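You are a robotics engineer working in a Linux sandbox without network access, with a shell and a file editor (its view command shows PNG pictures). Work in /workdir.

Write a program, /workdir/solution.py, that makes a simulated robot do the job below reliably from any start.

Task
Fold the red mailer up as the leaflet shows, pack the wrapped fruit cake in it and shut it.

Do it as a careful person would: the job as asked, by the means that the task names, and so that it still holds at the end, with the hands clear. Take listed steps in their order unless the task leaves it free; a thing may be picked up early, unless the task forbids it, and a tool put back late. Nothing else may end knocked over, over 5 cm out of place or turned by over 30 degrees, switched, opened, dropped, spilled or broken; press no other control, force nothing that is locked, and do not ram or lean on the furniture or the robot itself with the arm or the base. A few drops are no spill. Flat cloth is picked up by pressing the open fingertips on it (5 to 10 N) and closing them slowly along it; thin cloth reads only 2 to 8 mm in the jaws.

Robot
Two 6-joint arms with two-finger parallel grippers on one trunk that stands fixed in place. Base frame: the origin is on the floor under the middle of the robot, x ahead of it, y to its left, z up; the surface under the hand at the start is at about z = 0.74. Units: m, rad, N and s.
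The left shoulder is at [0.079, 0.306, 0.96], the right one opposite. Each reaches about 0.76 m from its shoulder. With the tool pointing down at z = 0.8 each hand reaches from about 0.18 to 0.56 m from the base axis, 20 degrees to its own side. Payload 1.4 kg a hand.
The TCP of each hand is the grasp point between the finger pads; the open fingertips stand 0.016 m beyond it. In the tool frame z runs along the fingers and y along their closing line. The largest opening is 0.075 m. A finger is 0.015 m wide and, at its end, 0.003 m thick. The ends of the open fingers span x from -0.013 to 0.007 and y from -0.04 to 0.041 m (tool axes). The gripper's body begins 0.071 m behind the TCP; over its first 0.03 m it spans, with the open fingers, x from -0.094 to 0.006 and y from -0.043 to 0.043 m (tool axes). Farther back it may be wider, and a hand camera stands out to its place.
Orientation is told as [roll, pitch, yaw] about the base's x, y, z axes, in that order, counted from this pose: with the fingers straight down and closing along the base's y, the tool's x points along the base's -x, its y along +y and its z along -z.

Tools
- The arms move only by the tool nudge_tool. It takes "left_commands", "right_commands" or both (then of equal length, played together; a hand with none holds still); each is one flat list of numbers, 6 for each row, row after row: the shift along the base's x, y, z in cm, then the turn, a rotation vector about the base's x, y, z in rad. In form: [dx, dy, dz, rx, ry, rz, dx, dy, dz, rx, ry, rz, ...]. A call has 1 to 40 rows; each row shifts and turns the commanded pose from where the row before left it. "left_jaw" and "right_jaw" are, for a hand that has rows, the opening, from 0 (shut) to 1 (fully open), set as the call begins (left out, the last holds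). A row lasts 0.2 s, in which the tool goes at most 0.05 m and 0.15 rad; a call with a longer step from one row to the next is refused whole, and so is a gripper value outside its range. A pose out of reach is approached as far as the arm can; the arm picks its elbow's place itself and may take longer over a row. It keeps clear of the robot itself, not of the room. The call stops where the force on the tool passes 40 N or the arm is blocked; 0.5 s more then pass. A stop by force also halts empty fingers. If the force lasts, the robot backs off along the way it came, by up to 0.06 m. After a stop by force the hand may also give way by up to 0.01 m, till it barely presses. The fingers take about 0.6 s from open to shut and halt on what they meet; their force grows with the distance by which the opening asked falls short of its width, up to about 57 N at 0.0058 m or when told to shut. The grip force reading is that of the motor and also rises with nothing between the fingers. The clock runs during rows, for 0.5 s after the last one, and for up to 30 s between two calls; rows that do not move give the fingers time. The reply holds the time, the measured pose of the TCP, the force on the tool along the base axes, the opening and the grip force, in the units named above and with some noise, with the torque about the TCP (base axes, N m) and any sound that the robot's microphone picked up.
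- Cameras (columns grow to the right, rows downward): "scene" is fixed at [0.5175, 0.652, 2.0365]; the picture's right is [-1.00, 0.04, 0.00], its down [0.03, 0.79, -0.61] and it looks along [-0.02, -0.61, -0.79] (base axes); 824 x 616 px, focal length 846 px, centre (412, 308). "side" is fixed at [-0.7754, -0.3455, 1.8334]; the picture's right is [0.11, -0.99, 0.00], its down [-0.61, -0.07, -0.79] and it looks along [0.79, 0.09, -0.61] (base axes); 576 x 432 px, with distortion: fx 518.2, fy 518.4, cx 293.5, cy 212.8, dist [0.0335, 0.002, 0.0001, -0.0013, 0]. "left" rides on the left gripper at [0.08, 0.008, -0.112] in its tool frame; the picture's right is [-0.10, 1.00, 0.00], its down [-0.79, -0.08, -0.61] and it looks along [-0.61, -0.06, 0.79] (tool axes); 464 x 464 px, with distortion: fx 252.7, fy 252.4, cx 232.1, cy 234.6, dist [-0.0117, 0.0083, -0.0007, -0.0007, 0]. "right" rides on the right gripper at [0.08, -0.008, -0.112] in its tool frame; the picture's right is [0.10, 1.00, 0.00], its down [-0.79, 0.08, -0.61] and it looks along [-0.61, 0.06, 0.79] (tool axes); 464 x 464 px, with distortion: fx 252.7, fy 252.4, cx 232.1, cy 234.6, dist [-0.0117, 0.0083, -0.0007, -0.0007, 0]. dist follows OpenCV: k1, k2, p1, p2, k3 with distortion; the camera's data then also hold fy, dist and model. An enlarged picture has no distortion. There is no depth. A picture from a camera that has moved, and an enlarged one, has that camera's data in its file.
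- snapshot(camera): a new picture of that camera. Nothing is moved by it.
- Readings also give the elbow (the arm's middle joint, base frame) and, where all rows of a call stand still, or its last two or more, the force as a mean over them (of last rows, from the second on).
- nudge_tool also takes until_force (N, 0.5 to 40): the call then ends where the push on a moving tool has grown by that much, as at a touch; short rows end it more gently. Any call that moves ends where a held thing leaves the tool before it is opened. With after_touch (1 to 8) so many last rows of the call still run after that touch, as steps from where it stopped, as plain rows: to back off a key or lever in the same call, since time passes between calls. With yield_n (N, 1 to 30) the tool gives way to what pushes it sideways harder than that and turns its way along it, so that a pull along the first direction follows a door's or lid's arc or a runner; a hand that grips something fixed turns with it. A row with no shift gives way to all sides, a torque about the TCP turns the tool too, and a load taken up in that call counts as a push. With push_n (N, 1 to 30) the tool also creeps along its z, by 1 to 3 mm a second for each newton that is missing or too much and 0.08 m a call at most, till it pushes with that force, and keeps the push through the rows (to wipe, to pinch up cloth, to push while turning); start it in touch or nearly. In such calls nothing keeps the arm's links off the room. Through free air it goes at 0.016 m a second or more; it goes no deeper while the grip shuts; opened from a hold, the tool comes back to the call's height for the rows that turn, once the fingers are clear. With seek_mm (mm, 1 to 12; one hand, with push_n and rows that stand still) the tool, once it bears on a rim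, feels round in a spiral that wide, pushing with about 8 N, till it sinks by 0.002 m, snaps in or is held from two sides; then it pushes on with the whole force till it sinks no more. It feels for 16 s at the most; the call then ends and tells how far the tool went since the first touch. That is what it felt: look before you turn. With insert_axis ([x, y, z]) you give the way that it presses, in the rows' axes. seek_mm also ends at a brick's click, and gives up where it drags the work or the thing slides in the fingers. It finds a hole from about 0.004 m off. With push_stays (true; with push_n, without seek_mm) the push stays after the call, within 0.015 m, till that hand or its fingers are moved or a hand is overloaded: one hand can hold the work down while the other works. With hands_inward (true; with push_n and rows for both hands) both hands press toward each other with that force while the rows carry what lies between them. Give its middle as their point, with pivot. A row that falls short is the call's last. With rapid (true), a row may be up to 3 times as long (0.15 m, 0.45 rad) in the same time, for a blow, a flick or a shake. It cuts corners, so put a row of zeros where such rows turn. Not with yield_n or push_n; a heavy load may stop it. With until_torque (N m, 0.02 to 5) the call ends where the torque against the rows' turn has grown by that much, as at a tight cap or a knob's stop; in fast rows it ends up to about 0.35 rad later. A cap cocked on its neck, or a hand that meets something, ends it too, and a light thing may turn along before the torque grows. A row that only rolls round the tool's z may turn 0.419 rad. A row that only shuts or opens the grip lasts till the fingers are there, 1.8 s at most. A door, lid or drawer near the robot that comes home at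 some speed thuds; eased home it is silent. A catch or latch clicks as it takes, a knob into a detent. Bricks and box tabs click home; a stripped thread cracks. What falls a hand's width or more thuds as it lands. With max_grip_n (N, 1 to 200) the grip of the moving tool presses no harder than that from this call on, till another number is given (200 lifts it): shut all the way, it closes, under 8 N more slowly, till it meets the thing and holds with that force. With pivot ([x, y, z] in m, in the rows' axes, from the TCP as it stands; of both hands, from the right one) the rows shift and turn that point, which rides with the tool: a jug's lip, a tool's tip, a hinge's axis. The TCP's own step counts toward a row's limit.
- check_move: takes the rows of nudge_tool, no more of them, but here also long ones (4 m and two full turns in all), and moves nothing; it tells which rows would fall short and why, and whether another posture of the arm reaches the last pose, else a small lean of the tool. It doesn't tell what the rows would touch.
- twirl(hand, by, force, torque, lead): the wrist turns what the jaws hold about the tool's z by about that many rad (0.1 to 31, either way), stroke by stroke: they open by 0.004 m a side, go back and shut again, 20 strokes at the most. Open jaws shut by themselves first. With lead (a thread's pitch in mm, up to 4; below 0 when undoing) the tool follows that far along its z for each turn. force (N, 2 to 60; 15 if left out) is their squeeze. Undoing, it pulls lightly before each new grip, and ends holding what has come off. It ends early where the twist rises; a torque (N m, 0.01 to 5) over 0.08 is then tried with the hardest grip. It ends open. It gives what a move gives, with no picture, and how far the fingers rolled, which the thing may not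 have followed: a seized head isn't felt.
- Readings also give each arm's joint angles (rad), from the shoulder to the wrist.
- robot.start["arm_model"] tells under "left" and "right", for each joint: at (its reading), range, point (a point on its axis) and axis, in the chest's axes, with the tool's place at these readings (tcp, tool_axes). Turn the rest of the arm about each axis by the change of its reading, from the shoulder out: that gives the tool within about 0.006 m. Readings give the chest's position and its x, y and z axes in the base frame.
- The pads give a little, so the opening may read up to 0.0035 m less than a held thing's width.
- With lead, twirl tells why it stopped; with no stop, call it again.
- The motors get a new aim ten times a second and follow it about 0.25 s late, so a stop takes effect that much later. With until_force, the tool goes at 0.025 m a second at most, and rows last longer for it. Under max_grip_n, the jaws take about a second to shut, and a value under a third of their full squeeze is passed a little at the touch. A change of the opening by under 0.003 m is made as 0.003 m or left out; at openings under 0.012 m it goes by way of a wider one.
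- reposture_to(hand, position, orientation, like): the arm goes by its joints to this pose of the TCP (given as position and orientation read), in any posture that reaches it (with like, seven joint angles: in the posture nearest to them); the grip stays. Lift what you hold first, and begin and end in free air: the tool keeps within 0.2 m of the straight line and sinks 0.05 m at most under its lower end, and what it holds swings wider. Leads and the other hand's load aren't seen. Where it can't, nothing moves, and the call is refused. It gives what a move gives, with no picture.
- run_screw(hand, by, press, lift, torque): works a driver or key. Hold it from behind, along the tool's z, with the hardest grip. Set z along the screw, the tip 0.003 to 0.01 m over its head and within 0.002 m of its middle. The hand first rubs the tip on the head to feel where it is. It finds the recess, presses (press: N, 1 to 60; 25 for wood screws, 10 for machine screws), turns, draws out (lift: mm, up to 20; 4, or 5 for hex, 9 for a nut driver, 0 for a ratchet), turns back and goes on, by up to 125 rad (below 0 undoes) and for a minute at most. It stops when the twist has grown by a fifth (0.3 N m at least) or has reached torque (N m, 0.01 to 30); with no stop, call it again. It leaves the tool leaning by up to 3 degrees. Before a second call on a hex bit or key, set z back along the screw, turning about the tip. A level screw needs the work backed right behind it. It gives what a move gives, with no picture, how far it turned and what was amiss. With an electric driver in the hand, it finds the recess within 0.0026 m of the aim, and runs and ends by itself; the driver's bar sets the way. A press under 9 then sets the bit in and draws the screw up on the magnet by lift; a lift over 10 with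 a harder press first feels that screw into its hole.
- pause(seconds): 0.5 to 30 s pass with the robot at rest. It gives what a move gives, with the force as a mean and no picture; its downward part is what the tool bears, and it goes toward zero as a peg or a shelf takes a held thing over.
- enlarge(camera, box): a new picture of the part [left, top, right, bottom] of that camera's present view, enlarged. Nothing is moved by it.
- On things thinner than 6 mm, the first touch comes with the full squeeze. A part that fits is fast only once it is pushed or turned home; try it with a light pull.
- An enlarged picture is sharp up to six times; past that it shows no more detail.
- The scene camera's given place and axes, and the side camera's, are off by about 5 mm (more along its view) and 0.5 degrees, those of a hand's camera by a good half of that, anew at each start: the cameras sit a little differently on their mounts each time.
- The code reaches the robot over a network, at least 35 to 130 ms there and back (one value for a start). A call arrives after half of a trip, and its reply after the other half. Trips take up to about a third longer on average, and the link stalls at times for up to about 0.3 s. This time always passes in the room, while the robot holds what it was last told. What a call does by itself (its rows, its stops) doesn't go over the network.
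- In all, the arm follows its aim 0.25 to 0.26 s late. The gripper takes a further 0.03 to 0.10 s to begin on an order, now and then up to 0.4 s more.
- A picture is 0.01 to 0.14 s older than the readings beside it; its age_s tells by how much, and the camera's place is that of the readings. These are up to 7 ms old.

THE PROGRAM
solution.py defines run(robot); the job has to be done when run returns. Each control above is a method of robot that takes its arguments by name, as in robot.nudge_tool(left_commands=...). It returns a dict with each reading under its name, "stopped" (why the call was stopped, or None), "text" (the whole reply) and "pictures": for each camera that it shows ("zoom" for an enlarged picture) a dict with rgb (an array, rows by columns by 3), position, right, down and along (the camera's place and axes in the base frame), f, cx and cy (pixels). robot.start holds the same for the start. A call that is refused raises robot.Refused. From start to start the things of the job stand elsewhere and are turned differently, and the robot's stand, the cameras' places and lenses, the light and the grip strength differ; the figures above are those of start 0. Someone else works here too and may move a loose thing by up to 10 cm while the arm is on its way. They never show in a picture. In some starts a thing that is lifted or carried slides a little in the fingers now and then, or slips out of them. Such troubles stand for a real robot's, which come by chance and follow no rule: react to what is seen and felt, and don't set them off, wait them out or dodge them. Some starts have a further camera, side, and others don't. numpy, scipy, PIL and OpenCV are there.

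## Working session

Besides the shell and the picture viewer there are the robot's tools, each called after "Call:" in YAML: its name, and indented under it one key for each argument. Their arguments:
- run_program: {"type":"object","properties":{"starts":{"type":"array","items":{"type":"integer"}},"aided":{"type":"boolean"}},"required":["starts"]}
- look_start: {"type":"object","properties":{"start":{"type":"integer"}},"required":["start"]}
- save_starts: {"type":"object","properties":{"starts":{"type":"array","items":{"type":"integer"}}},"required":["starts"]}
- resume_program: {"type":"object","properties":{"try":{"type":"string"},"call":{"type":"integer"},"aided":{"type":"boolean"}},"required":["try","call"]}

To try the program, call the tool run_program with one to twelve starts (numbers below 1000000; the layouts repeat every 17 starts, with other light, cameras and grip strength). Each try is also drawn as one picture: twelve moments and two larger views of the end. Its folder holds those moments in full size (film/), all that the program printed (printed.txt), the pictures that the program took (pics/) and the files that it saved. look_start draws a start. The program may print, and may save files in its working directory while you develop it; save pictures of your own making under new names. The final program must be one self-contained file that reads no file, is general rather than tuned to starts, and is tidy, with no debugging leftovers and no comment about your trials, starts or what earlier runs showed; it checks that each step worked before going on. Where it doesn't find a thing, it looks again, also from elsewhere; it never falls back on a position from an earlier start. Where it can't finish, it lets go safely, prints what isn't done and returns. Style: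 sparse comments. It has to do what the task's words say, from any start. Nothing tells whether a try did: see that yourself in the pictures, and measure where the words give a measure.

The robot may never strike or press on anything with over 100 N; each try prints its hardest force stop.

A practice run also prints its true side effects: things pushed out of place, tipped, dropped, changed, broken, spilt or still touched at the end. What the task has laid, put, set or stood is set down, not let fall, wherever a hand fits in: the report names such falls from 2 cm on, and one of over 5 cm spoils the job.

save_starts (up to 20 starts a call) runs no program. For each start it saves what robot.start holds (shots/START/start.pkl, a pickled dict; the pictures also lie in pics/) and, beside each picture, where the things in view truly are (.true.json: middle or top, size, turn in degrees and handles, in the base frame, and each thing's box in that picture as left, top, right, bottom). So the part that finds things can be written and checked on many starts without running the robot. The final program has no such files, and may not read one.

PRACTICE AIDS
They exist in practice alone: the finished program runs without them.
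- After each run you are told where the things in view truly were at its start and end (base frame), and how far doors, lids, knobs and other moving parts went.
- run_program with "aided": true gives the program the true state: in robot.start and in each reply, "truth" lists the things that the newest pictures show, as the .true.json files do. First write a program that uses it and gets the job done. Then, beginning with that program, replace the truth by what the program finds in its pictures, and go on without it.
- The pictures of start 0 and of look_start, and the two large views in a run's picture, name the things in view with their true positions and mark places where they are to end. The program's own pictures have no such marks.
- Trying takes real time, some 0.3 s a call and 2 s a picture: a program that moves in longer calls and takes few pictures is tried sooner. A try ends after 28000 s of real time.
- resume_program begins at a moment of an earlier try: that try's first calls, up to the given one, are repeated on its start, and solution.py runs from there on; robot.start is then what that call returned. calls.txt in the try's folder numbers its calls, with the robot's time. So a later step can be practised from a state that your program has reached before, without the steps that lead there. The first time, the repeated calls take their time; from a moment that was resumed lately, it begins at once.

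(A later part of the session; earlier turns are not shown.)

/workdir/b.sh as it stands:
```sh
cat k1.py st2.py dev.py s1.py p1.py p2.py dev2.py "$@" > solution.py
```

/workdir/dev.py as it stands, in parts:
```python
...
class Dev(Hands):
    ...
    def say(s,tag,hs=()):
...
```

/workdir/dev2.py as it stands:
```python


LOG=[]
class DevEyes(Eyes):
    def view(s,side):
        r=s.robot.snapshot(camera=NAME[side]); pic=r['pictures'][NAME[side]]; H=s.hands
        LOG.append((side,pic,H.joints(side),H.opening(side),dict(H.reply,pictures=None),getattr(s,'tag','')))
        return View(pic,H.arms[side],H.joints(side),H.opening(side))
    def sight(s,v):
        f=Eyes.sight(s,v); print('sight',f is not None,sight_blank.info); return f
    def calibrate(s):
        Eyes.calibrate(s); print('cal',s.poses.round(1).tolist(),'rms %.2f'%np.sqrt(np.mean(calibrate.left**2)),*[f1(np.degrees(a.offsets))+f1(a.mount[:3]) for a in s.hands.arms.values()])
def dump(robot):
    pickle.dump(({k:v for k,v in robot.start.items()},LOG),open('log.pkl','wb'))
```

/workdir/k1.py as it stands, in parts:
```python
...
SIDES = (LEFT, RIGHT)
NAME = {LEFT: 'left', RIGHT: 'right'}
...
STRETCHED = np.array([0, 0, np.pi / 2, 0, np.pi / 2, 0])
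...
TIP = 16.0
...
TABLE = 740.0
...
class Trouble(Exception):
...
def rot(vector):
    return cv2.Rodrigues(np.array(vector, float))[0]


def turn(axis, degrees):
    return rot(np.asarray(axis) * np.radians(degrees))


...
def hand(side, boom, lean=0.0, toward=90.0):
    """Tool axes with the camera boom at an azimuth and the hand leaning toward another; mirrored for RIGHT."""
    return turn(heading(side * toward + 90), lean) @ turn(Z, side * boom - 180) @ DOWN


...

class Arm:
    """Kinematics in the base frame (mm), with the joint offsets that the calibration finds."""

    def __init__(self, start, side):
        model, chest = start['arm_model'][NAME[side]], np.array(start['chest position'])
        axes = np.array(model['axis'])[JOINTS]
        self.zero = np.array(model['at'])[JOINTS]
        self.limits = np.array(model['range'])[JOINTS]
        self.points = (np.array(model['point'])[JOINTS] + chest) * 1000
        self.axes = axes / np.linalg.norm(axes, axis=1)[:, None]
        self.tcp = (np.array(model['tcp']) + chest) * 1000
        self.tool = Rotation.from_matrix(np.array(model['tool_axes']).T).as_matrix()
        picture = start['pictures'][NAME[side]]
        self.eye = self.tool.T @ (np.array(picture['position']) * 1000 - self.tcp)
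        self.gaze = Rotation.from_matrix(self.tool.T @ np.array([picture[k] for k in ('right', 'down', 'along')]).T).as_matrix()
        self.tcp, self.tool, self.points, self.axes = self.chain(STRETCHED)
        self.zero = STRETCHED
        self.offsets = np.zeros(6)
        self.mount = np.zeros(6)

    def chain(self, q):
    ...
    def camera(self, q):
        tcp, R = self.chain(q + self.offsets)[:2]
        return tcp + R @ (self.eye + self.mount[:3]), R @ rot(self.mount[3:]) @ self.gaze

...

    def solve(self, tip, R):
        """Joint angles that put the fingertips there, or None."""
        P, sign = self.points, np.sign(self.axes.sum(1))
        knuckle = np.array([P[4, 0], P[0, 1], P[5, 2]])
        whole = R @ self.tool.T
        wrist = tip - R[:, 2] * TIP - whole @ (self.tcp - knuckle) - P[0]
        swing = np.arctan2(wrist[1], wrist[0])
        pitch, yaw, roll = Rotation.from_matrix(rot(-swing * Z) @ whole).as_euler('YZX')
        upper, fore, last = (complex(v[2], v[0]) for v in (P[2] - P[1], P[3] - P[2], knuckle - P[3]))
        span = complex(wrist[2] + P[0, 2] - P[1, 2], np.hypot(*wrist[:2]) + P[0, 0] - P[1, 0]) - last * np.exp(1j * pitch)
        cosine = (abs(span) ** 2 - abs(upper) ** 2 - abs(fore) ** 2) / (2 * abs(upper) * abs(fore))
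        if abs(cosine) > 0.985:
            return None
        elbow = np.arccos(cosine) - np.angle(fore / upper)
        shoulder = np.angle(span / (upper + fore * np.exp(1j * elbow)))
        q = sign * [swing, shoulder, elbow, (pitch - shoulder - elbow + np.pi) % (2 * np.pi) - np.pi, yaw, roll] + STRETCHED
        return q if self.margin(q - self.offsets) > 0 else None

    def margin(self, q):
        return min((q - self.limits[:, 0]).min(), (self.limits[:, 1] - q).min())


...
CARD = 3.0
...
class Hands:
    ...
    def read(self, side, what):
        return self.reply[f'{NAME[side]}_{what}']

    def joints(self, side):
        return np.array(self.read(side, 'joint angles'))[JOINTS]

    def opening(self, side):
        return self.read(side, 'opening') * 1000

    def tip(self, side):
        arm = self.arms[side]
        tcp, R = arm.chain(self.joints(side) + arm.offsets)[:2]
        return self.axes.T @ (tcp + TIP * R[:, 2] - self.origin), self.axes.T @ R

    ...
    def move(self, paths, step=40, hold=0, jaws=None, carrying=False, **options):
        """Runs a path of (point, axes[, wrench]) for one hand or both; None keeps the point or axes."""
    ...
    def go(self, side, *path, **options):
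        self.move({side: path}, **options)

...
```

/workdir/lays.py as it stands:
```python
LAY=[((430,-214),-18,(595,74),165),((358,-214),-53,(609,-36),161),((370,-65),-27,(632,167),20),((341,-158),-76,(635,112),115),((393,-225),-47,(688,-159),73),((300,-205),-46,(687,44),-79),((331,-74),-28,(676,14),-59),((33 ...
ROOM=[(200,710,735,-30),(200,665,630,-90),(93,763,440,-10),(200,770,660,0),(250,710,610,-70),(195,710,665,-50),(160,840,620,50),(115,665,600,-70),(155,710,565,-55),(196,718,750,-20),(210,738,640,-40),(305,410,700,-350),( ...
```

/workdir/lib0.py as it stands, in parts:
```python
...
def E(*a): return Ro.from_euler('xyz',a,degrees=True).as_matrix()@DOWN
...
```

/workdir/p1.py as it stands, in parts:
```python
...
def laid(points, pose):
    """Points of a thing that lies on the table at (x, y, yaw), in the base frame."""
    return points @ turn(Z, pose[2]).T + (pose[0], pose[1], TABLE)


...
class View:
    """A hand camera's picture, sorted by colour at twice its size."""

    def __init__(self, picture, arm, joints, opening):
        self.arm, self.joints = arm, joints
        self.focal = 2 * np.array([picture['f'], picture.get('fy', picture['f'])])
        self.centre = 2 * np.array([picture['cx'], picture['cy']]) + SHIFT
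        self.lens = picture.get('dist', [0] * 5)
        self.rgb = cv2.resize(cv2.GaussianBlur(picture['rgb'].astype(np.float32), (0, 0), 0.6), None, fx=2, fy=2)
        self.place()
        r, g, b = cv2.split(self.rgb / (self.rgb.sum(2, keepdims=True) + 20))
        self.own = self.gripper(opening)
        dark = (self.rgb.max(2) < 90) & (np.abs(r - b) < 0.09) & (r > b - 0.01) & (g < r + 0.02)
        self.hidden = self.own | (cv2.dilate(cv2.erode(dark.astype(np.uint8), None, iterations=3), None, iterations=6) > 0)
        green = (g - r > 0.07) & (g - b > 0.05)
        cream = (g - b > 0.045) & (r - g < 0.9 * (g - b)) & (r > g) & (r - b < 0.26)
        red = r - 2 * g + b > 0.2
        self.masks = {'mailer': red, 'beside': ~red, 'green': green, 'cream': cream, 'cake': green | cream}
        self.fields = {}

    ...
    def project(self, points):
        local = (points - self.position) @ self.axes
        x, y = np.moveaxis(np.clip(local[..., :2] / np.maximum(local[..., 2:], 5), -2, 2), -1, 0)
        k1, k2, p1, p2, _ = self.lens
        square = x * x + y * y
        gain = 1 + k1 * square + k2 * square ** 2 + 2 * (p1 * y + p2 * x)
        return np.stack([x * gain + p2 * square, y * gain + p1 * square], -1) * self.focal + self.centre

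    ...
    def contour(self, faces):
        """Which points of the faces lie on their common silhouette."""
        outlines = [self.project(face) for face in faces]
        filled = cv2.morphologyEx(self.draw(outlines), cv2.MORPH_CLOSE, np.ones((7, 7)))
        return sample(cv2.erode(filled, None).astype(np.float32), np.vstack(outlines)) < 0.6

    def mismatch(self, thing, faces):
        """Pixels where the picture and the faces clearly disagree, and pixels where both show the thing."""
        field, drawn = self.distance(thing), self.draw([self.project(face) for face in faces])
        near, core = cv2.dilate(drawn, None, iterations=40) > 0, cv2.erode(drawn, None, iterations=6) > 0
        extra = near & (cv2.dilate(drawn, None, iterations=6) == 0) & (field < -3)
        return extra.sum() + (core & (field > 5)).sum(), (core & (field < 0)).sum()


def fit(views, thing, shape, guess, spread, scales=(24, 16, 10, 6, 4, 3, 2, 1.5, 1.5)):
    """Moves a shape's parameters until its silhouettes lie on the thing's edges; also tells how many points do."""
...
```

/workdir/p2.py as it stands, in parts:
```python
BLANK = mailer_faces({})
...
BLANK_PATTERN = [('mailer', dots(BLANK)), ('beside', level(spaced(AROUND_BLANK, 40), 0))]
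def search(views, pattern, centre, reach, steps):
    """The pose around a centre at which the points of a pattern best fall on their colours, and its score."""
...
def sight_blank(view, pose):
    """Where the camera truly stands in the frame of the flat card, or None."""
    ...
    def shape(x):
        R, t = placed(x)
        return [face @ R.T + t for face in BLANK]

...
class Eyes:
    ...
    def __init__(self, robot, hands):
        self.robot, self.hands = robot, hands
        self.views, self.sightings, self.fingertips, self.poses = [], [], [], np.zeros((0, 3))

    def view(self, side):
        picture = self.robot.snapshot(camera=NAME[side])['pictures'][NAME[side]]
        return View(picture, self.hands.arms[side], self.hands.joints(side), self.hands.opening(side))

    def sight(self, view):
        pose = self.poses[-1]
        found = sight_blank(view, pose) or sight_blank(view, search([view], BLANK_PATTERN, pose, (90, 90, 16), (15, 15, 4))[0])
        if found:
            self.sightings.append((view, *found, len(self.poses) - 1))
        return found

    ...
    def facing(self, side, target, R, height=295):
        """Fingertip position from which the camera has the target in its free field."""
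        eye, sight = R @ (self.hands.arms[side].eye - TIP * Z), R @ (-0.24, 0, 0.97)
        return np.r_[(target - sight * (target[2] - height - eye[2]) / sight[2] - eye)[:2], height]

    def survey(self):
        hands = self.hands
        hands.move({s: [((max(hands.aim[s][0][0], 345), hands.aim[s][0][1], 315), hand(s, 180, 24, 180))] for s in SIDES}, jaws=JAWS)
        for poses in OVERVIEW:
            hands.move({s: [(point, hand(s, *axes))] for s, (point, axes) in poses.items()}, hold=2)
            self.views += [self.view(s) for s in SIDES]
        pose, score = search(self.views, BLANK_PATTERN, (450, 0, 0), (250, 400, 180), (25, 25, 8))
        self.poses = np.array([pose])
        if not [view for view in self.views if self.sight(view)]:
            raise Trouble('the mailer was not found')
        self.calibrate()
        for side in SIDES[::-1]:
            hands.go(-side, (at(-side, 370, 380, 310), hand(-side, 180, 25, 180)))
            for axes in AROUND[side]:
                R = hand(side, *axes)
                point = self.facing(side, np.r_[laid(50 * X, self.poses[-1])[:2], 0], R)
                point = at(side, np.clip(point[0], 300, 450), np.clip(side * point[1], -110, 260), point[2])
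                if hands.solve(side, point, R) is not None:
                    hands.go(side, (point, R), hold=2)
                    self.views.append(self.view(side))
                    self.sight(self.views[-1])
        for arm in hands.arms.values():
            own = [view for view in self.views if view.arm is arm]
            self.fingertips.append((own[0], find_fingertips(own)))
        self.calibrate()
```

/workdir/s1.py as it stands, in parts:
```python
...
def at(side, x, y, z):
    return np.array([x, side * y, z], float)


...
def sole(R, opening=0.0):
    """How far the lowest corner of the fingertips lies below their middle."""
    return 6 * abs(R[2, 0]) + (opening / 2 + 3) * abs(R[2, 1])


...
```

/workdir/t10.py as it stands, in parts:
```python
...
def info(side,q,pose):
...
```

Call:
run_program:
  starts: [2,13,5]
  aided: true

```text
start 2: the program crashed; ended at 39 s after 26 calls; force stops 0; side effects: none; picture: runs/065_start2/film.png
truly, at the start (base frame, m): red mailer middle [0.37, -0.065, 0.741], turned -117.0 degrees; wrapped fruit cake middle [0.632, 0.167, 0.759], turned 20.0 degrees; red mailer inside top [0.374, -0.066, 0.743], turned -117.0 degrees; red mailer left front ear middle [0.35, 0.095, 0.741], turned to -0.0 degrees (shut 90.0, open 0.0); red mailer right outer wall middle [0.306, -0.189, 0.741], turned to 0.0 degrees (shut 90.0, open 0.0); red mailer right front ear middle [0.228, -0.14, 0.741], turned to -0.0 degrees (shut 90.0, open 0.0); red mailer right wall top middle [0.29, -0.22, 0.741], turned to 0.0 degrees (shut 90.0, open 0.0); red mailer front wall middle [0.288, -0.022, 0.741], turned to 0.0 degrees (shut 90.0, open 0.0); red mailer right inner wall middle [0.275, -0.25, 0.741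], turned to 0.0 degrees (shut 90.0, open 0.0); red mailer right back ear middle [0.391, -0.224, 0.741], turned to 0.0 degrees (shut 90.0, open 0.0); red mailer left outer wall middle [0.435, 0.06, 0.741], turned to 0.0 degrees (shut 90.0, open 0.0); red mailer left wall top middle [0.451, 0.091, 0.741], turned to 0.0 degrees (shut 90.0, open 0.0); red mailer back wall middle [0.453, -0.107, 0.741], turned to -0.0 degrees (shut 90.0, open 0.0); red mailer left inner wall middle [0.466, 0.121, 0.741], turned to 0.0 degrees (shut 90.0, open 0.0); red mailer right lid wing middle [0.48, -0.256, 0.741], turned to 0.0 degrees (shut 90.0, open 0.0); red mailer lid middle [0.534, -0.149, 0.741], turned to -0.0 degrees (shut 90.0, open 0.0)
truly, at the end (base frame, m): red mailer middle [0.37, -0.065, 0.741], turned -117.0 degrees; wrapped fruit cake middle [0.632, 0.167, 0.759], turned 20.0 degrees; red mailer inside top [0.374, -0.066, 0.743], turned -117.0 degrees; red mailer left front ear middle [0.35, 0.095, 0.741], turned to -0.0 degrees (shut 90.0, open 0.0); leaflet middle [0.263, -0.553, 0.873], turned -125.0 degrees; red mailer front wall middle [0.288, -0.022, 0.741], turned to 0.0 degrees (shut 90.0, open 0.0); red mailer left outer wall middle [0.435, 0.06, 0.741], turned to 0.0 degrees (shut 90.0, open 0.0); red mailer left wall top middle [0.451, 0.091, 0.741], turned to 0.0 degrees (shut 90.0, open 0.0); red mailer left inner wall middle [0.466, 0.121, 0.741], turned to 0.0 degrees (shut 90.0, open 0.0); red mailer right back ear middle [0.391, -0.224, 0.741], turned to 0.0 degrees (shut 90.0, open 0.0); red mailer right inner wall middle [0.275, -0.25, 0.741], turned to 0.0 degrees (shut 90.0, open 0.0); red mailer right lid wing middle [0.48, -0.256, 0.741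], turned to 0.0 degrees (shut 90.0, open 0.0); red mailer right wall top middle [0.29, -0.22, 0.741], turned to 0.0 degrees (shut 90.0, open 0.0); red mailer right outer wall middle [0.306, -0.189, 0.741], turned to 0.0 degrees (shut 90.0, open 0.0); red mailer left back ear middle [0.513, 0.011, 0.741], turned to 0.0 degrees (shut 90.0, open 0.0); red mailer right front ear middle [0.228, -0.14, 0.741], turned to -0.0 degrees (shut 90.0, open 0.0)
truly, parts that move: red mailer left front ear turns from 90 (shut) to 0 (open) degrees: -0 at the start, -0 to -0 on the way, -0 at the end; red mailer right outer wall turns from 90 (shut) to 0 (open) degrees: 0 at the start, 0 to 0 on the way, 0 at the end; red mailer right front ear turns from 90 (shut) to 0 (open) degrees: -0 at the start, -0 to -0 on the way, -0 at the end; red mailer right wall top turns from 90 (shut) to 0 (open) degrees: 0 at the start, 0 to 0 on the way, 0 at the end; red mailer front wall turns from 90 (shut) to 0 (open) degrees: 0 at the start, 0 to 0 on the way, 0 at the end; red mailer right inner wall turns from 90 (shut) to 0 (open) degrees: 0 at the start, 0 to 0 on the way, 0 at the end; red mailer right back ear turns from 90 (shut) to 0 (open) degrees: 0 at the start, 0 to 0 on the way, 0 at the end; red mailer left outer wall turns from 90 (shut) to 0 (open) degrees: 0 at the start, 0 to 0 on the way, 0 at the end
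sight False (62, 74, np.int64(0), np.int64(7295))
sight True (358, 358, np.int64(0), np.int64(150113))
sight True (286, 286, np.int64(1), np.int64(131495))
sight True (196, 196, np.int64(0), np.int64(96663))
cal [[370.2, -67.5, -29.9]] rms 0.29 [0.9 -0.8 -1.2 0.7 -0.3 2.1][-0.0 -0.6 -0.6] [-1.0 -0.4 0.7 1.7 1.3 1.0][0.5 0.8 -1.9]
sight True (421, 421, np.int64(0), np.int64(158305))
sight True (300, 310, np.int64(0), np.int64(146547))
sight True (275, 276, np.int64(0), np.int64(183568))
sight True (378, 390, np.int64(0), np.int64(173704))
sight True (381, 381, np.int64(3), np.int64(161504))
sight True (396, 428, np.int64(0), np.int64(111011))
sight True (313, 316, np.int64(0), np.int64(142919))
sight True (376, 378, np.int64(0), np.int64(122741))
cal [[372.7, -74.7, -29.1]] rms 1.07 [0.7 0.4 -1.0 -0.3 -0.5 2.6][3.7 2.3 -3.6] [-1.8 -0.1 -0.1 2.6 1.0 -0.6][-2.1 -0.2 1.0]
truth (array([370., -65., 741.]), -27.0, 0)
TROUBLE None the left hand cannot reach [402. -22. 280.] l[307 93 289] e[0 0 0] F[0 0 0] w75.0/0 box[370 -65 1] -27/0
Traceback (most recent call last):
  File "solution.py", line 692, in run
    M.go(s, (np.r_[p[:2], 280], R), (p + 60 * Z, R), jaws=0, hold=2)
    ~~~~^^^^^^^^^^^^^^^^^^^^^^^^^^^^^^^^^^^^^^^^^^^^^^^^^^^^^^^^^^^^
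  File "solution.py", line 255, in go
    self.move({side: path}, **options)
    ~~~~~~~~~^^^^^^^^^^^^^^^^^^^^^^^^^
  File "solution.py", line 296, in move
    try: Hands.move(s,paths,**k)
         ~~~~~~~~~~^^^^^^^^^^^^^
  File "solution.py", line 237, in move
    plans = {s: self.rows(s, path, step) for s, path in paths.items()}
                ~~~~~~~~~^^^^^^^^^^^^^^^
  File "solution.py", line 225, in rows
    for f, q in self.postures(side, (p0, R0), (p, R), count):
                ~~~~~~~~~~~~~^^^^^^^^^^^^^^^^^^^^^^^^^^^^^^^
  File "solution.py", line 212, in postures
    raise Trouble(f'the {NAME[side]} hand cannot reach {np.round(p)}')
<run_path>.Trouble: the left hand cannot reach [402. -22. 280.]

start 13: the program crashed; ended at 7 s after 7 calls; force stops 0; side effects: none; picture: runs/065_start13/film.png
truly, at the start (base frame, m): red mailer middle [0.45, -0.054, 0.741], turned -165.0 degrees; wrapped fruit cake middle [0.561, 0.253, 0.759], turned -61.0 degrees; red mailer inside top [0.451, -0.057, 0.743], turned -165.0 degrees; leaflet middle [0.385, -0.599, 0.873], turned -144.0 degrees; red mailer right lid wing middle [0.383, -0.264, 0.741], turned to 0.0 degrees (shut 90.0, open 0.0); red mailer tuck flap middle [0.522, -0.316, 0.741], turned to -0.0 degrees (shut 90.0, open 0.0); red mailer right back ear middle [0.347, -0.177, 0.741], turned to 0.0 degrees (shut 90.0, open 0.0); red mailer lid middle [0.499, -0.232, 0.741], turned to -0.0 degrees (shut 90.0, open 0.0)
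truly, at the end (base frame, m): red mailer middle [0.45, -0.054, 0.741], turned -165.0 degrees; wrapped fruit cake middle [0.561, 0.253, 0.759], turned -61.0 degrees; red mailer inside top [0.451, -0.057, 0.743], turned -165.0 degrees; red mailer right lid wing middle [0.383, -0.264, 0.741], turned to 0.0 degrees (shut 90.0, open 0.0); red mailer front wall middle [0.426, 0.036, 0.741], turned to 0.0 degrees (shut 90.0, open 0.0); red mailer right back ear middle [0.347, -0.177, 0.741], turned to 0.0 degrees (shut 90.0, open 0.0); red mailer right front ear middle [0.298, 0.0, 0.741], turned to -0.0 degrees (shut 90.0, open 0.0); red mailer lid middle [0.499, -0.232, 0.741], turned to -0.0 degrees (shut 90.0, open 0.0); red mailer back wall middle [0.475, -0.143, 0.741], turned to -0.0 degrees (shut 90.0, open 0.0); red mailer right outer wall middle [0.315, -0.09, 0.741], turned to 0.0 degrees (shut 90.0, open 0.0); red mailer tuck flap middle [0.522, -0.316, 0.741], turned to -0.0 degrees (shut 90.0, open 0.0); red mailer right wall top middle [0.281, -0.1, 0.741], turned to 0.0 degrees (shut 90.0, open 0.0); red mailer left front ear middle [0.554, 0.07, 0.741], turned to -0.0 degrees (shut 90.0, open 0.0); red mailer right inner wall middle [0.248, -0.109, 0.741], turned to 0.0 degrees (shut 90.0, open 0.0); red mailer left lid wing middle [0.615, -0.201, 0.741], turned to 0.0 degrees (shut 90.0, open 0.0); red mailer left back ear middle [0.602, -0.107, 0.741], turned to 0.0 degrees (shut 90.0, open 0.0)
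truly, parts that move: red mailer right lid wing turns from 90 (shut) to 0 (open) degrees: 0 at the start, 0 to 0 on the way, 0 at the end; red mailer tuck flap turns from 90 (shut) to 0 (open) degrees: -0 at the start, -0 to -0 on the way, -0 at the end; red mailer right back ear turns from 90 (shut) to 0 (open) degrees: 0 at the start, 0 to 0 on the way, 0 at the end; red mailer lid turns from 90 (shut) to 0 (open) degrees: -0 at the start, -0 to -0 on the way, -0 at the end; red mailer right outer wall turns from 90 (shut) to 0 (open) degrees: 0 at the start, 0 to 0 on the way, 0 at the end; red mailer right wall top turns from 90 (shut) to 0 (open) degrees: 0 at the start, 0 to 0 on the way, 0 at the end; red mailer right inner wall turns from 90 (shut) to 0 (open) degrees: 0 at the start, 0 to 0 on the way, 0 at the end; red mailer back wall turns from 90 (shut) to 0 (open) degrees: -0 at the start, -0 to -0 on the way, -0 at the end
sight False (24, 163, np.int64(6791), np.int64(24323))
sight False (33, 269, np.int64(10388), np.int64(139590))
sight False (88, 365, np.int64(7942), np.int64(122666))
sight False (29, 108, np.int64(5248), np.int64(59448))
Traceback (most recent call last):
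  File "solution.py", line 686, in run
    E.survey()
    ~~~~~~~~^^
  File "solution.py", line 651, in survey
    raise Trouble('the mailer was not found')
<run_path>.Trouble: the mailer was not found

start 5: the program crashed; ended at 38 s after 26 calls; force stops 0; side effects: none; picture: runs/065_start5/film.png
truly, at the start (base frame, m): red mailer middle [0.3, -0.205, 0.741], turned -136.0 degrees; wrapped fruit cake middle [0.687, 0.044, 0.759], turned -79.0 degrees; red mailer inside top [0.303, -0.208, 0.743], turned -136.0 degrees; red mailer right outer wall middle [0.199, -0.302, 0.741], turned to 0.0 degrees (shut 90.0, open 0.0); red mailer right back ear middle [0.268, -0.363, 0.741], turned to 0.0 degrees (shut 90.0, open 0.0); red mailer back wall middle [0.365, -0.273, 0.741], turned to -0.0 degrees (shut 90.0, open 0.0); red mailer right wall top middle [0.174, -0.326, 0.741], turned to 0.0 degrees (shut 90.0, open 0.0); red mailer right front ear middle [0.141, -0.23, 0.741], turned to -0.0 degrees (shut 90.0, open 0.0); red mailer right inner wall middle [0.149, -0.349, 0.741], turned to 0.0 degrees (shut 90.0, open 0.0); red mailer front wall middle [0.236, -0.138, 0.741], turned to 0.0 degrees (shut 90.0, open 0.0); red mailer right lid wing middle [0.341, -0.422, 0.741], turned to 0.0 degrees (shut 90.0, open 0.0); red mailer lid middle [0.428, -0.339, 0.741], turned to -0.0 degrees (shut 90.0, open 0.0); red mailer left back ear middle [0.46, -0.18, 0.741], turned to 0.0 degrees (shut 90.0, open 0.0); red mailer left outer wall middle [0.402, -0.109, 0.741], turned to 0.0 degrees (shut 90.0, open 0.0); red mailer left front ear middle [0.333, -0.047, 0.741], turned to -0.0 degrees (shut 90.0, open 0.0); red mailer left lid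 wing middle [0.516, -0.256, 0.741], turned to 0.0 degrees (shut 90.0, open 0.0)
truly, at the end (base frame, m): red mailer middle [0.3, -0.205, 0.741], turned -136.0 degrees; wrapped fruit cake middle [0.687, 0.044, 0.759], turned -79.0 degrees; red mailer inside top [0.303, -0.208, 0.743], turned -136.0 degrees; red mailer left front ear middle [0.333, -0.047, 0.741], turned to -0.0 degrees (shut 90.0, open 0.0); red mailer front wall middle [0.236, -0.138, 0.741], turned to 0.0 degrees (shut 90.0, open 0.0); red mailer right lid wing middle [0.341, -0.422, 0.741], turned to 0.0 degrees (shut 90.0, open 0.0); red mailer left outer wall middle [0.402, -0.109, 0.741], turned to 0.0 degrees (shut 90.0, open 0.0); red mailer left wall top middle [0.427, -0.084, 0.741], turned to 0.0 degrees (shut 90.0, open 0.0); red mailer right back ear middle [0.268, -0.363, 0.741], turned to 0.0 degrees (shut 90.0, open 0.0); red mailer lid middle [0.428, -0.339, 0.741], turned to -0.0 degrees (shut 90.0, open 0.0); red mailer left inner wall middle [0.452, -0.061, 0.741], turned to 0.0 degrees (shut 90.0, open 0.0); red mailer back wall middle [0.365, -0.273, 0.741], turned to -0.0 degrees (shut 90.0, open 0.0); red mailer tuck flap middle [0.488, -0.402, 0.741], turned to -0.0 degrees (shut 90.0, open 0.0); red mailer right outer wall middle [0.199, -0.302, 0.741], turned to 0.0 degrees (shut 90.0, open 0.0); red mailer left back ear middle [0.46, -0.18, 0.741], turned to 0.0 degrees (shut 90.0, open 0.0); red mailer right wall top middle [0.174, -0.326, 0.741], turned to 0.0 degrees (shut 90.0, open 0.0)
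truly, parts that move: red mailer right outer wall turns from 90 (shut) to 0 (open) degrees: 0 at the start, 0 to 0 on the way, 0 at the end; red mailer right back ear turns from 90 (shut) to 0 (open) degrees: 0 at the start, 0 to 0 on the way, 0 at the end; red mailer back wall turns from 90 (shut) to 0 (open) degrees: -0 at the start, -0 to -0 on the way, -0 at the end; red mailer right wall top turns from 90 (shut) to 0 (open) degrees: 0 at the start, 0 to 0 on the way, 0 at the end; red mailer right front ear turns from 90 (shut) to 0 (open) degrees: -0 at the start, -0 to -0 on the way, -0 at the end; red mailer right inner wall turns from 90 (shut) to 0 (open) degrees: 0 at the start, 0 to 0 on the way, 0 at the end; red mailer front wall turns from 90 (shut) to 0 (open) degrees: 0 at the start, 0 to 0 on the way, 0 at the end; red mailer right lid wing turns from 90 (shut) to 0 (open) degrees: 0 at the start, 0 to 0 on the way, 0 at the end
sight False (0, 0, np.int64(0), np.int64(0))
sight True (243, 244, np.int64(0), np.int64(117993))
sight True (178, 178, np.int64(0), np.int64(51940))
sight False (27, 30, np.int64(54), np.int64(994))
cal [[312.9, -193.3, -43.9]] rms 0.16 [-2.4 0.1 -0.8 4.3 0.6 2.0][-0.8 -0.4 -1.3] [1.0 -0.5 -0.1 -2.8 -3.2 3.4][0.6 0.3 0.5]
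sight True (339, 339, np.int64(0), np.int64(164947))
sight True (249, 249, np.int64(0), np.int64(180877))
sight True (216, 216, np.int64(0), np.int64(163852))
sight True (203, 210, np.int64(1337), np.int64(180055))
sight True (323, 323, np.int64(0), np.int64(155386))
sight True (317, 399, np.int64(1471), np.int64(127295))
sight True (263, 290, np.int64(3457), np.int64(175692))
sight True (342, 361, np.int64(168), np.int64(129197))
cal [[315.0, -192.6, -44.0]] rms 1.20 [-3.2 0.6 -1.3 5.3 -0.4 1.6][-4.2 -0.3 7.8] [0.6 -0.3 -0.4 -2.7 -3.0 3.3][-1.0 3.1 1.9]
truth (array([ 300., -205.,  741.]), -46.0, 0)
TROUBLE None the left hand cannot reach [ 357. -149.  280.] l[302 -35 291] e[0 0 0] F[1 -2 0] w75.0/0 box[300 -205 1] -46/0
Traceback (most recent call last):
  File "solution.py", line 692, in run
    M.go(s, (np.r_[p[:2], 280], R), (p + 60 * Z, R), jaws=0, hold=2)
    ~~~~^^^^^^^^^^^^^^^^^^^^^^^^^^^^^^^^^^^^^^^^^^^^^^^^^^^^^^^^^^^^
  File "solution.py", line 255, in go
    self.move({side: path}, **options)
    ~~~~~~~~~^^^^^^^^^^^^^^^^^^^^^^^^^
  File "solution.py", line 296, in move
    try: Hands.move(s,paths,**k)
         ~~~~~~~~~~^^^^^^^^^^^^^
  File "solution.py", line 237, in move
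    plans = {s: self.rows(s, path, step) for s, path in paths.items()}
                ~~~~~~~~~^^^^^^^^^^^^^^^
  File "solution.py", line 225, in rows
    for f, q in self.postures(side, (p0, R0), (p, R), count):
                ~~~~~~~~~~~~~^^^^^^^^^^^^^^^^^^^^^^^^^^^^^^^
  File "solution.py", line 212, in postures
    raise Trouble(f'the {NAME[side]} hand cannot reach {np.round(p)}')
<run_path>.Trouble: the left hand cannot reach [ 357. -149.  280.]
```

```bash
cd /workdir && cat > off.py <<'EOF'
import pickle,time,sys,glob
for f in ('k1.py','s1.py','p1.py','p2.py'): exec(open(f).read())
from lays import *
np.set_printoptions(precision=1,suppress=True,linewidth=200)
def load(run):
    st,LOG=pickle.load(open(glob.glob(f'runs/{run}*/log.pkl')[0],'rb')); AR={s:Arm(st,s) for s in SIDES}
    return st,AR,[View(p,AR[s],q,w) for s,p,q,w,r,t in LOG],LOG
def show(v,faces=None,thing='mailer'):
    im=np.clip(v.rgb[...,::-1],0,255).astype('u1').copy(); im[v.hidden]=im[v.hidden]*0.6+(90,0,0)
    if faces is not None:
        for p in v.project(np.vstack(faces)[v.contour(faces)]): cv2.circle(im,(int(p[0]),int(p[1])),3,(0,255,0),-1)
    return im
def sheet(ims,cols=4,w=380):
    ims=[cv2.resize(i,(w,int(w*i.shape[0]/i.shape[1])),interpolation=cv2.INTER_AREA) for i in ims]
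    while len(ims)%cols: ims.append(ims[0]*0)
    cv2.imwrite('v/m.png',np.vstack([np.hstack(ims[k:k+cols]) for k in range(0,len(ims),cols)]))
EOF
cat > t12.py <<'EOF'
exec(open('off.py').read())
st,AR,V,LOG=load('065_start13'); pose=(*LAY[13][0],LAY[13][1])
ims=[show(v,[laid(f,pose) for f in BLANK]) for v in V]
print(search(V,BLANK_PATTERN,(450, 0, 0), (250, 400, 180), (25, 25, 8)),search(V,BLANK_PATTERN,pose,(30,30,8),(10,10,4)))
for v in V: print(search([v],BLANK_PATTERN,(450, 0, 0), (250, 400, 180), (25, 25, 8)),search([v],BLANK_PATTERN,pose,(60,60,8),(10,10,4)))
st,AR,V,LOG=load('065_start5'); pose=(*LAY[5][0],LAY[5][1])
ims+=[show(v,[laid(f,pose) for f in BLANK]) for v in V]; sheet(ims)
for s,p,q,w,r,t in LOG:
    tcp,R=AR[s].chain(q)[:2]; print(tcp-np.array(r[NAME[s]+'_position'])*1000,AR[s].camera(q)[0]-np.array(p['position'])*1000,p['age_s'])
EOF
python3 t12.py
```

```text
(array([ 500., -150.,  164.]), np.float64(1.04)) (array([440., -84., -67.]), np.float64(1.02))
(array([500., -50., -76.]), np.float64(0.23622047244094488)) (array([510., -54., -71.]), np.float64(0.23622047244094488))
(array([ 375., -100.,  -76.]), np.float64(0.5196850393700787)) (array([ 390., -114.,  -71.]), np.float64(0.5354330708661418))
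(array([550., -50., -76.]), np.float64(0.56)) (array([510., -74., -71.]), np.float64(0.54))
(array([ 375., -100.,  -68.]), np.float64(0.25984251968503935)) (array([390., -74., -79.]), np.float64(0.29133858267716534))
[ 0.1 -0.3  0.1] [-0.1 -0.1  0.2] 0.089
[-0.2  0.1  0. ] [-0.3 -0.3  0.5] 0.097
[ 0.1 -0.1 -0. ] [-0.  -0.1  0. ] 0.085
[ 0.3 -0.3  0.2] [-0.  -0.   0.1] 0.096
[ 0.1 -0.1 -0.4] [ 0.2 -0.   0.2] 0.114
[ 0.1 -0.2 -0.1] [-0.1 -0.5 -0.4] 0.097
[-0.   0.3 -0.5] [-1.  -0.6  0. ] 0.109
[-0.1 -0.2  0.1] [-1.3  0.8  0.1] 0.104
[0.3 0.1 0.2] [0.3 0.3 0.3] 0.097
[0.1 0.1 0. ] [-0.5  0.5  0.1] 0.093
[-0.1  0.   0.1] [-0.2  0.7 -0.4] 0.112
[0.3 0.3 0.2] [-0.1  1.  -0.1] 0.098
```

View /workdir/v/m.png

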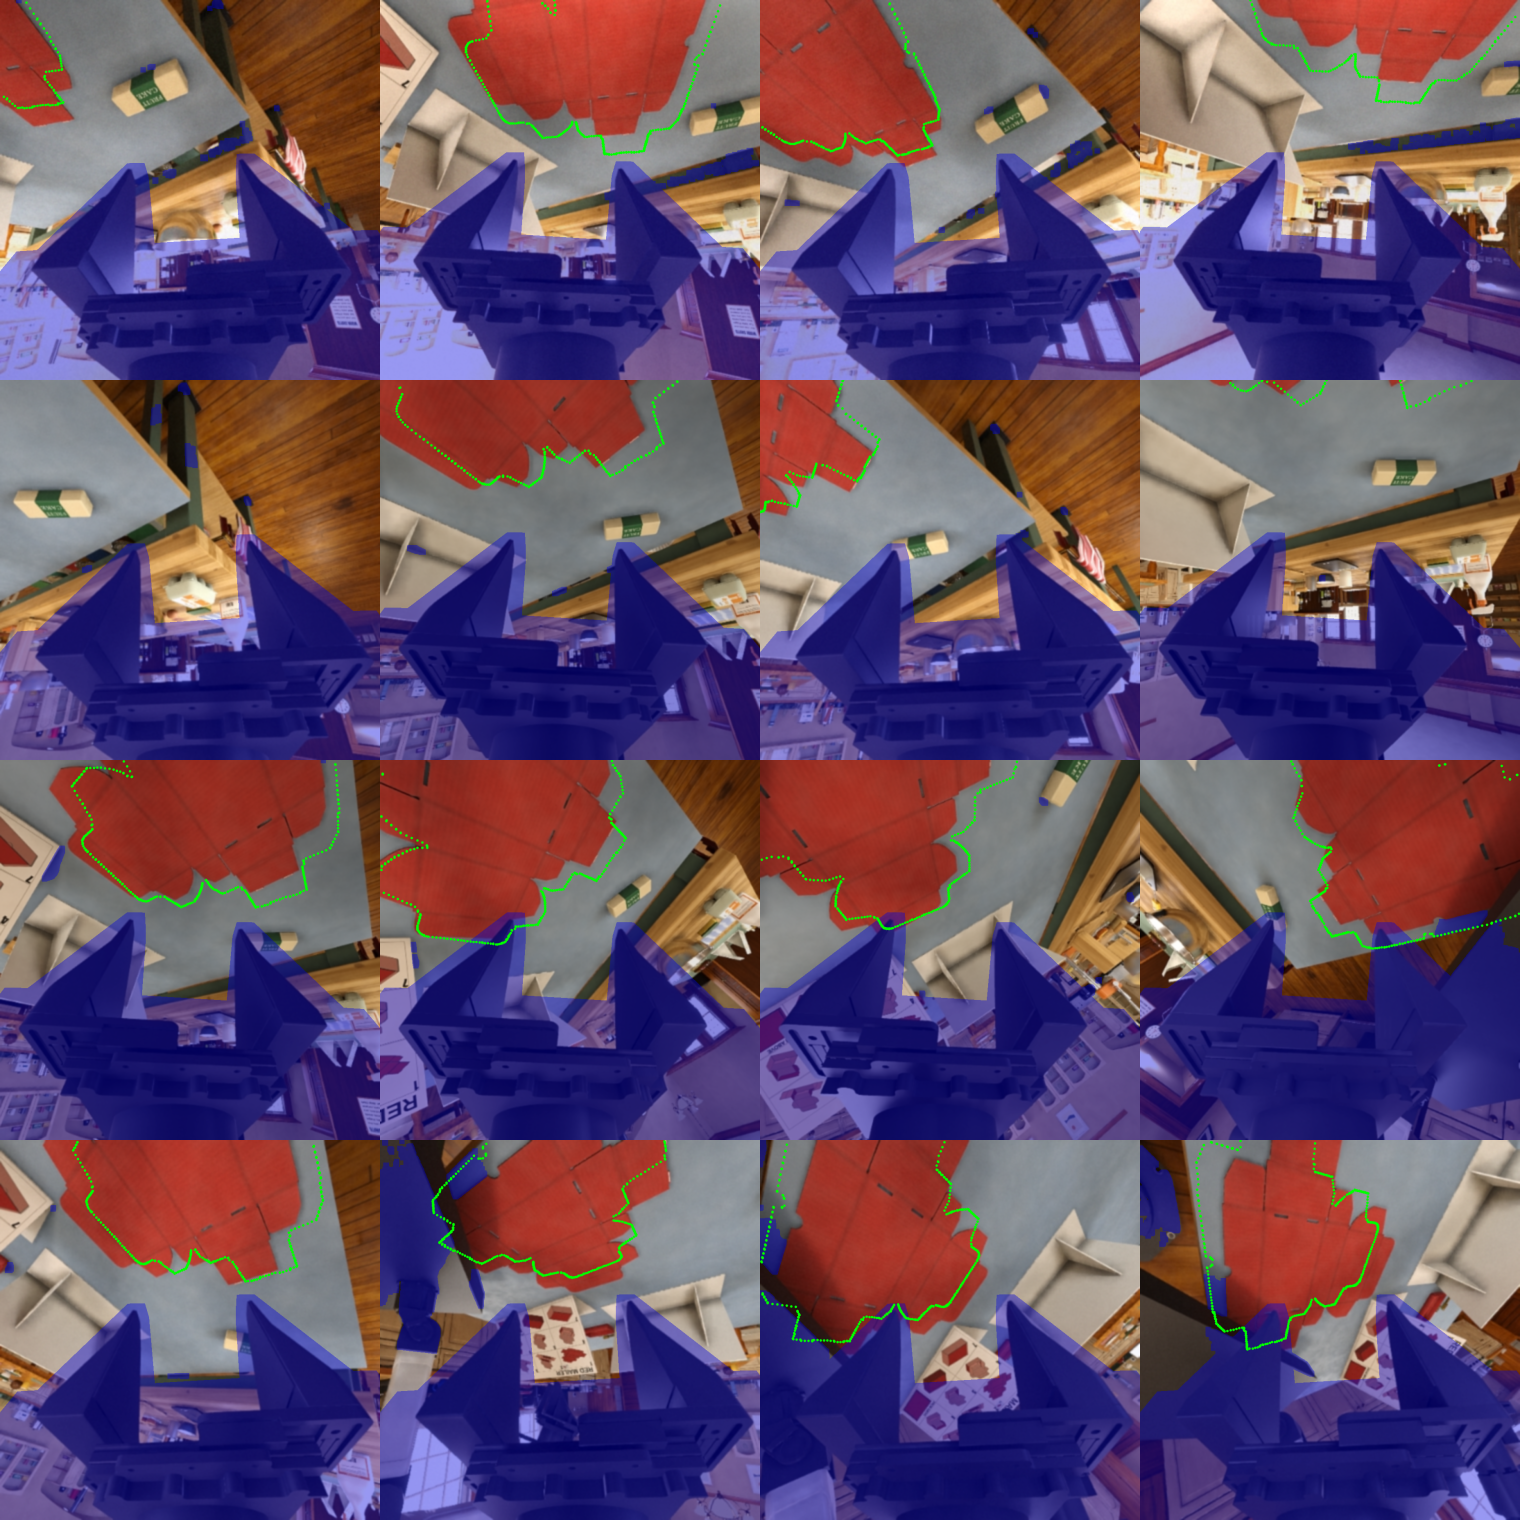

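```bash
cd /workdir && python3 - <<'EOF'
s=open('k1.py').read()
s=s.replace('''    def solve(self, tip, R):
        """Joint angles that put the fingertips there, or None."""
''','''    def posture(self, tip, R):
        """Joint angles that put the fingertips there, or None."""
''')
s=s.replace('''        q = sign * [swing, shoulder, elbow, (pitch - shoulder - elbow + np.pi) % (2 * np.pi) - np.pi, yaw, roll] + STRETCHED
        return q if self.margin(q - self.offsets) > 0 else None
''','''        return sign * [swing, shoulder, elbow, (pitch - shoulder - elbow + np.pi) % (2 * np.pi) - np.pi, yaw, roll] + STRETCHED

    def solve(self, tip, R):
        q = self.posture(tip, R)
        return q if q is not None and self.margin(q - self.offsets) > 0 else None

    def joints_of(self, picture):
        R = picture_axes(picture) @ self.gaze.T
        return self.posture(np.array(picture['position']) * 1000 + R @ (TIP * Z - self.eye), R)
''')
s=s.replace('''        self.gaze = Rotation.from_matrix(self.tool.T @ np.array([picture[k] for k in ('right', 'down', 'along')]).T).as_matrix()
''','''        self.gaze = self.tool.T @ picture_axes(picture)
''')
s=s.replace('''class Arm:''','''def picture_axes(picture):
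    return Rotation.from_matrix(np.array([picture[k] for k in ('right', 'down', 'along')]).T).as_matrix()


class Arm:''')
open('k1.py','w').write(s)
s=open('p1.py').read()
s=s.replace('''    def __init__(self, picture, arm, joints, opening):
        self.arm, self.joints = arm, joints
''','''    def __init__(self, picture, arm, opening):
        self.arm, self.joints = arm, arm.joints_of(picture)
''')
open('p1.py','w').write(s)
s=open('p2.py').read()
s=s.replace("self.hands.arms[side], self.hands.joints(side), self.hands.opening(side))","self.hands.arms[side], self.hands.opening(side))")
s=s.replace('''        pose, score = search(self.views, BLANK_PATTERN, (450, 0, 0), (250, 400, 180), (25, 25, 8))
        self.poses = np.array([pose])
        if not [view for view in self.views if self.sight(view)]:
            raise Trouble('the mailer was not found')
''','''        guesses = [(*search([view], BLANK_PATTERN, (450, 0, 0), (250, 400, 180), (25, 25, 8)), view) for view in self.views]
        guesses = [pose for pose, _, view in sorted(guesses, key=lambda guess: -guess[1]) if sight_blank(view, pose)]
        if not guesses:
            raise Trouble('the mailer was not found')
        self.poses = np.array(guesses[:1])
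        for view in self.views:
            self.sight(view)
''')
s=s.replace("(90, 90, 16), (15, 15, 4)","(150, 150, 16), (15, 15, 4)")
s=s.replace('''        hands = self.hands
        hands.move({s: [((max''','''        hands = self.hands
        self.views = [View(self.robot.start['pictures'][NAME[s]], hands.arms[s], hands.opening(s)) for s in SIDES]
        hands.move({s: [((max''')
open('p2.py','w').write(s)
s=open('dev2.py').read()
s=s.replace("View(pic,H.arms[side],H.joints(side),H.opening(side))","View(pic,H.arms[side],H.opening(side))").replace("print('sight',f is not None,sight_blank.info)","print('sight','+' if f else '-',sight_blank.info[0],end=' ')")
open('dev2.py','w').write(s)
s=open('off.py').read().replace("View(p,AR[s],q,w)","View(p,AR[s],w)"); open('off.py','w').write(s)
EOF
cat > x1.py <<'EOF'


def run(robot):
    M = Dev(robot, dq={s: np.zeros(6) for s in SIDES}); E = DevEyes(robot, M); rs = np.random.RandomState(1)
    try:
        E.survey()
        pose = E.poses[-1]; print('truth', getattr(M, 'box', None))
        for s in SIDES:
            M.go(-s, (at(-s, 370, 380, 310), hand(-s, 180, 25, 180)))
            n = 0; E.tag = 'rand'
            while n < 22:
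                R = hand(s, rs.uniform(75, 235), rs.uniform(5, 45), rs.uniform(70, 200))
                p = E.facing(s, np.r_[laid(np.array([rs.uniform(-80, 200), rs.uniform(-130, 130), 0]), pose)[:2], 0], R, rs.uniform(70, 260))
                q = M.solve(s, p, R)
                if q is None or M.arms[s].margin(q) < 0.12 or not (300 < p[0] < 520 and -110 < s * p[1] < 190): continue
                M.go(s, (p, R), hold=2); E.view(s); n += 1
            R = hand(s, 150, 15, 110)
            p = laid(np.array([0, s * 60, CARD + sole(R)]), pose) - TABLE * Z
            M.go(s, (p + 60 * Z, R), jaws=0, hold=2)
            E.tag = 'low'; E.view(s)
            M.go(s, (p + 12 * Z, R), hold=2); z0 = M.tip(s)[0][2] - M.aim[s][0][2]
            M.go(s, (p + 2 * Z, R), (p - 1.5 * Z, R, -10 * Z), step=5, hold=2); M.say('press', [s])
            print('ZERR', NAME[s], '%.1f (lag %.1f)' % (M.tip(s)[0][2] - p[2], z0))
            E.tag = 'down'; E.view(s)
            M.go(s, (p + 12 * Z, R), (np.r_[p[:2], 200], R))
    finally:
        dump(robot)
EOF
sh b.sh x1.py; cat > t12.py <<'EOF'
exec(open('off.py').read())
st,AR,V,LOG=load('065_start13')
for v,l in zip(V,LOG): print(np.degrees(v.joints-l[2]).round(2)*10, sight_blank(v,search([v], BLANK_PATTERN, (450, 0, 0), (250, 400, 180), (25, 25, 8))[0]) is not None)
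EOF
python3 t12.py;  python3 fake.py 2 2>&1 | tail -3
```

```text
[0.3 0.2 0.3 0.1 0.6 0. ] False
[-0.9  0.5  1.1 -1.9 -0.1 -0.3] True
[ 0.7  0.4 -0.3 -0.5 -0.6  0.2] False
[-0.8  1.   1.1 -1.4 -0.3 -0.4] True
ZERR left -10.4 (lag -0.0)
press r[338 -128 -2] e[-3 -6 -5] F[0 0 -1] w0.0/0
ZERR right -6.2 (lag 0.0)
```

```bash
cd /workdir && cat > t12.py <<'EOF'
exec(open('off.py').read())
st,AR,V,LOG=load('065_start13'); v=V[2]
pose=search([v], BLANK_PATTERN, (450, 0, 0), (250, 400, 180), (25, 25, 8))[0]
def shape(x):
    R=turn(Z,pose[2])@rot(np.radians(x[3:])); return [f@R.T+np.r_[pose[:2],TABLE]+x[:3] for f in BLANK]
for sc in ((24, 16, 10, 6, 4, 3, 2, 1.5, 1.5),(12,12,8,8,6,4,3,2,1.5),(12,8,8,6,6,4,4,3,3,2,2,1.5)):
  for sp in ([25,25,15,4,4,4],[40,40,30,5,5,6]):
    x,g,n=fit([v],'mailer',shape,np.zeros(6),sp,sc); print(x,g,n,v.mismatch('mailer',shape(x)))
EOF
python3 t12.py
```

```text
[ 24.2  -3.2 -22.1  -0.9   9.5  -3.8] 72 469 (np.int64(23320), np.int64(93058))
[ 32.1  -4.6 -35.8  -4.1   9.9   0.3] 92 554 (np.int64(23752), np.int64(93498))
[ 25.9  -2.9 -22.7  -0.9   9.7  -3.1] 72 478 (np.int64(23456), np.int64(92807))
[ 29.9  -1.6 -26.6  -1.9  10.6  -1.1] 91 517 (np.int64(23673), np.int64(91665))
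[ 26.5  -2.9 -21.1  -0.5  10.2  -2.6] 89 493 (np.int64(23310), np.int64(91885))
[ 29.5  -2.  -25.   -1.4  10.8  -1.1] 85 505 (np.int64(23540), np.int64(91508))
```

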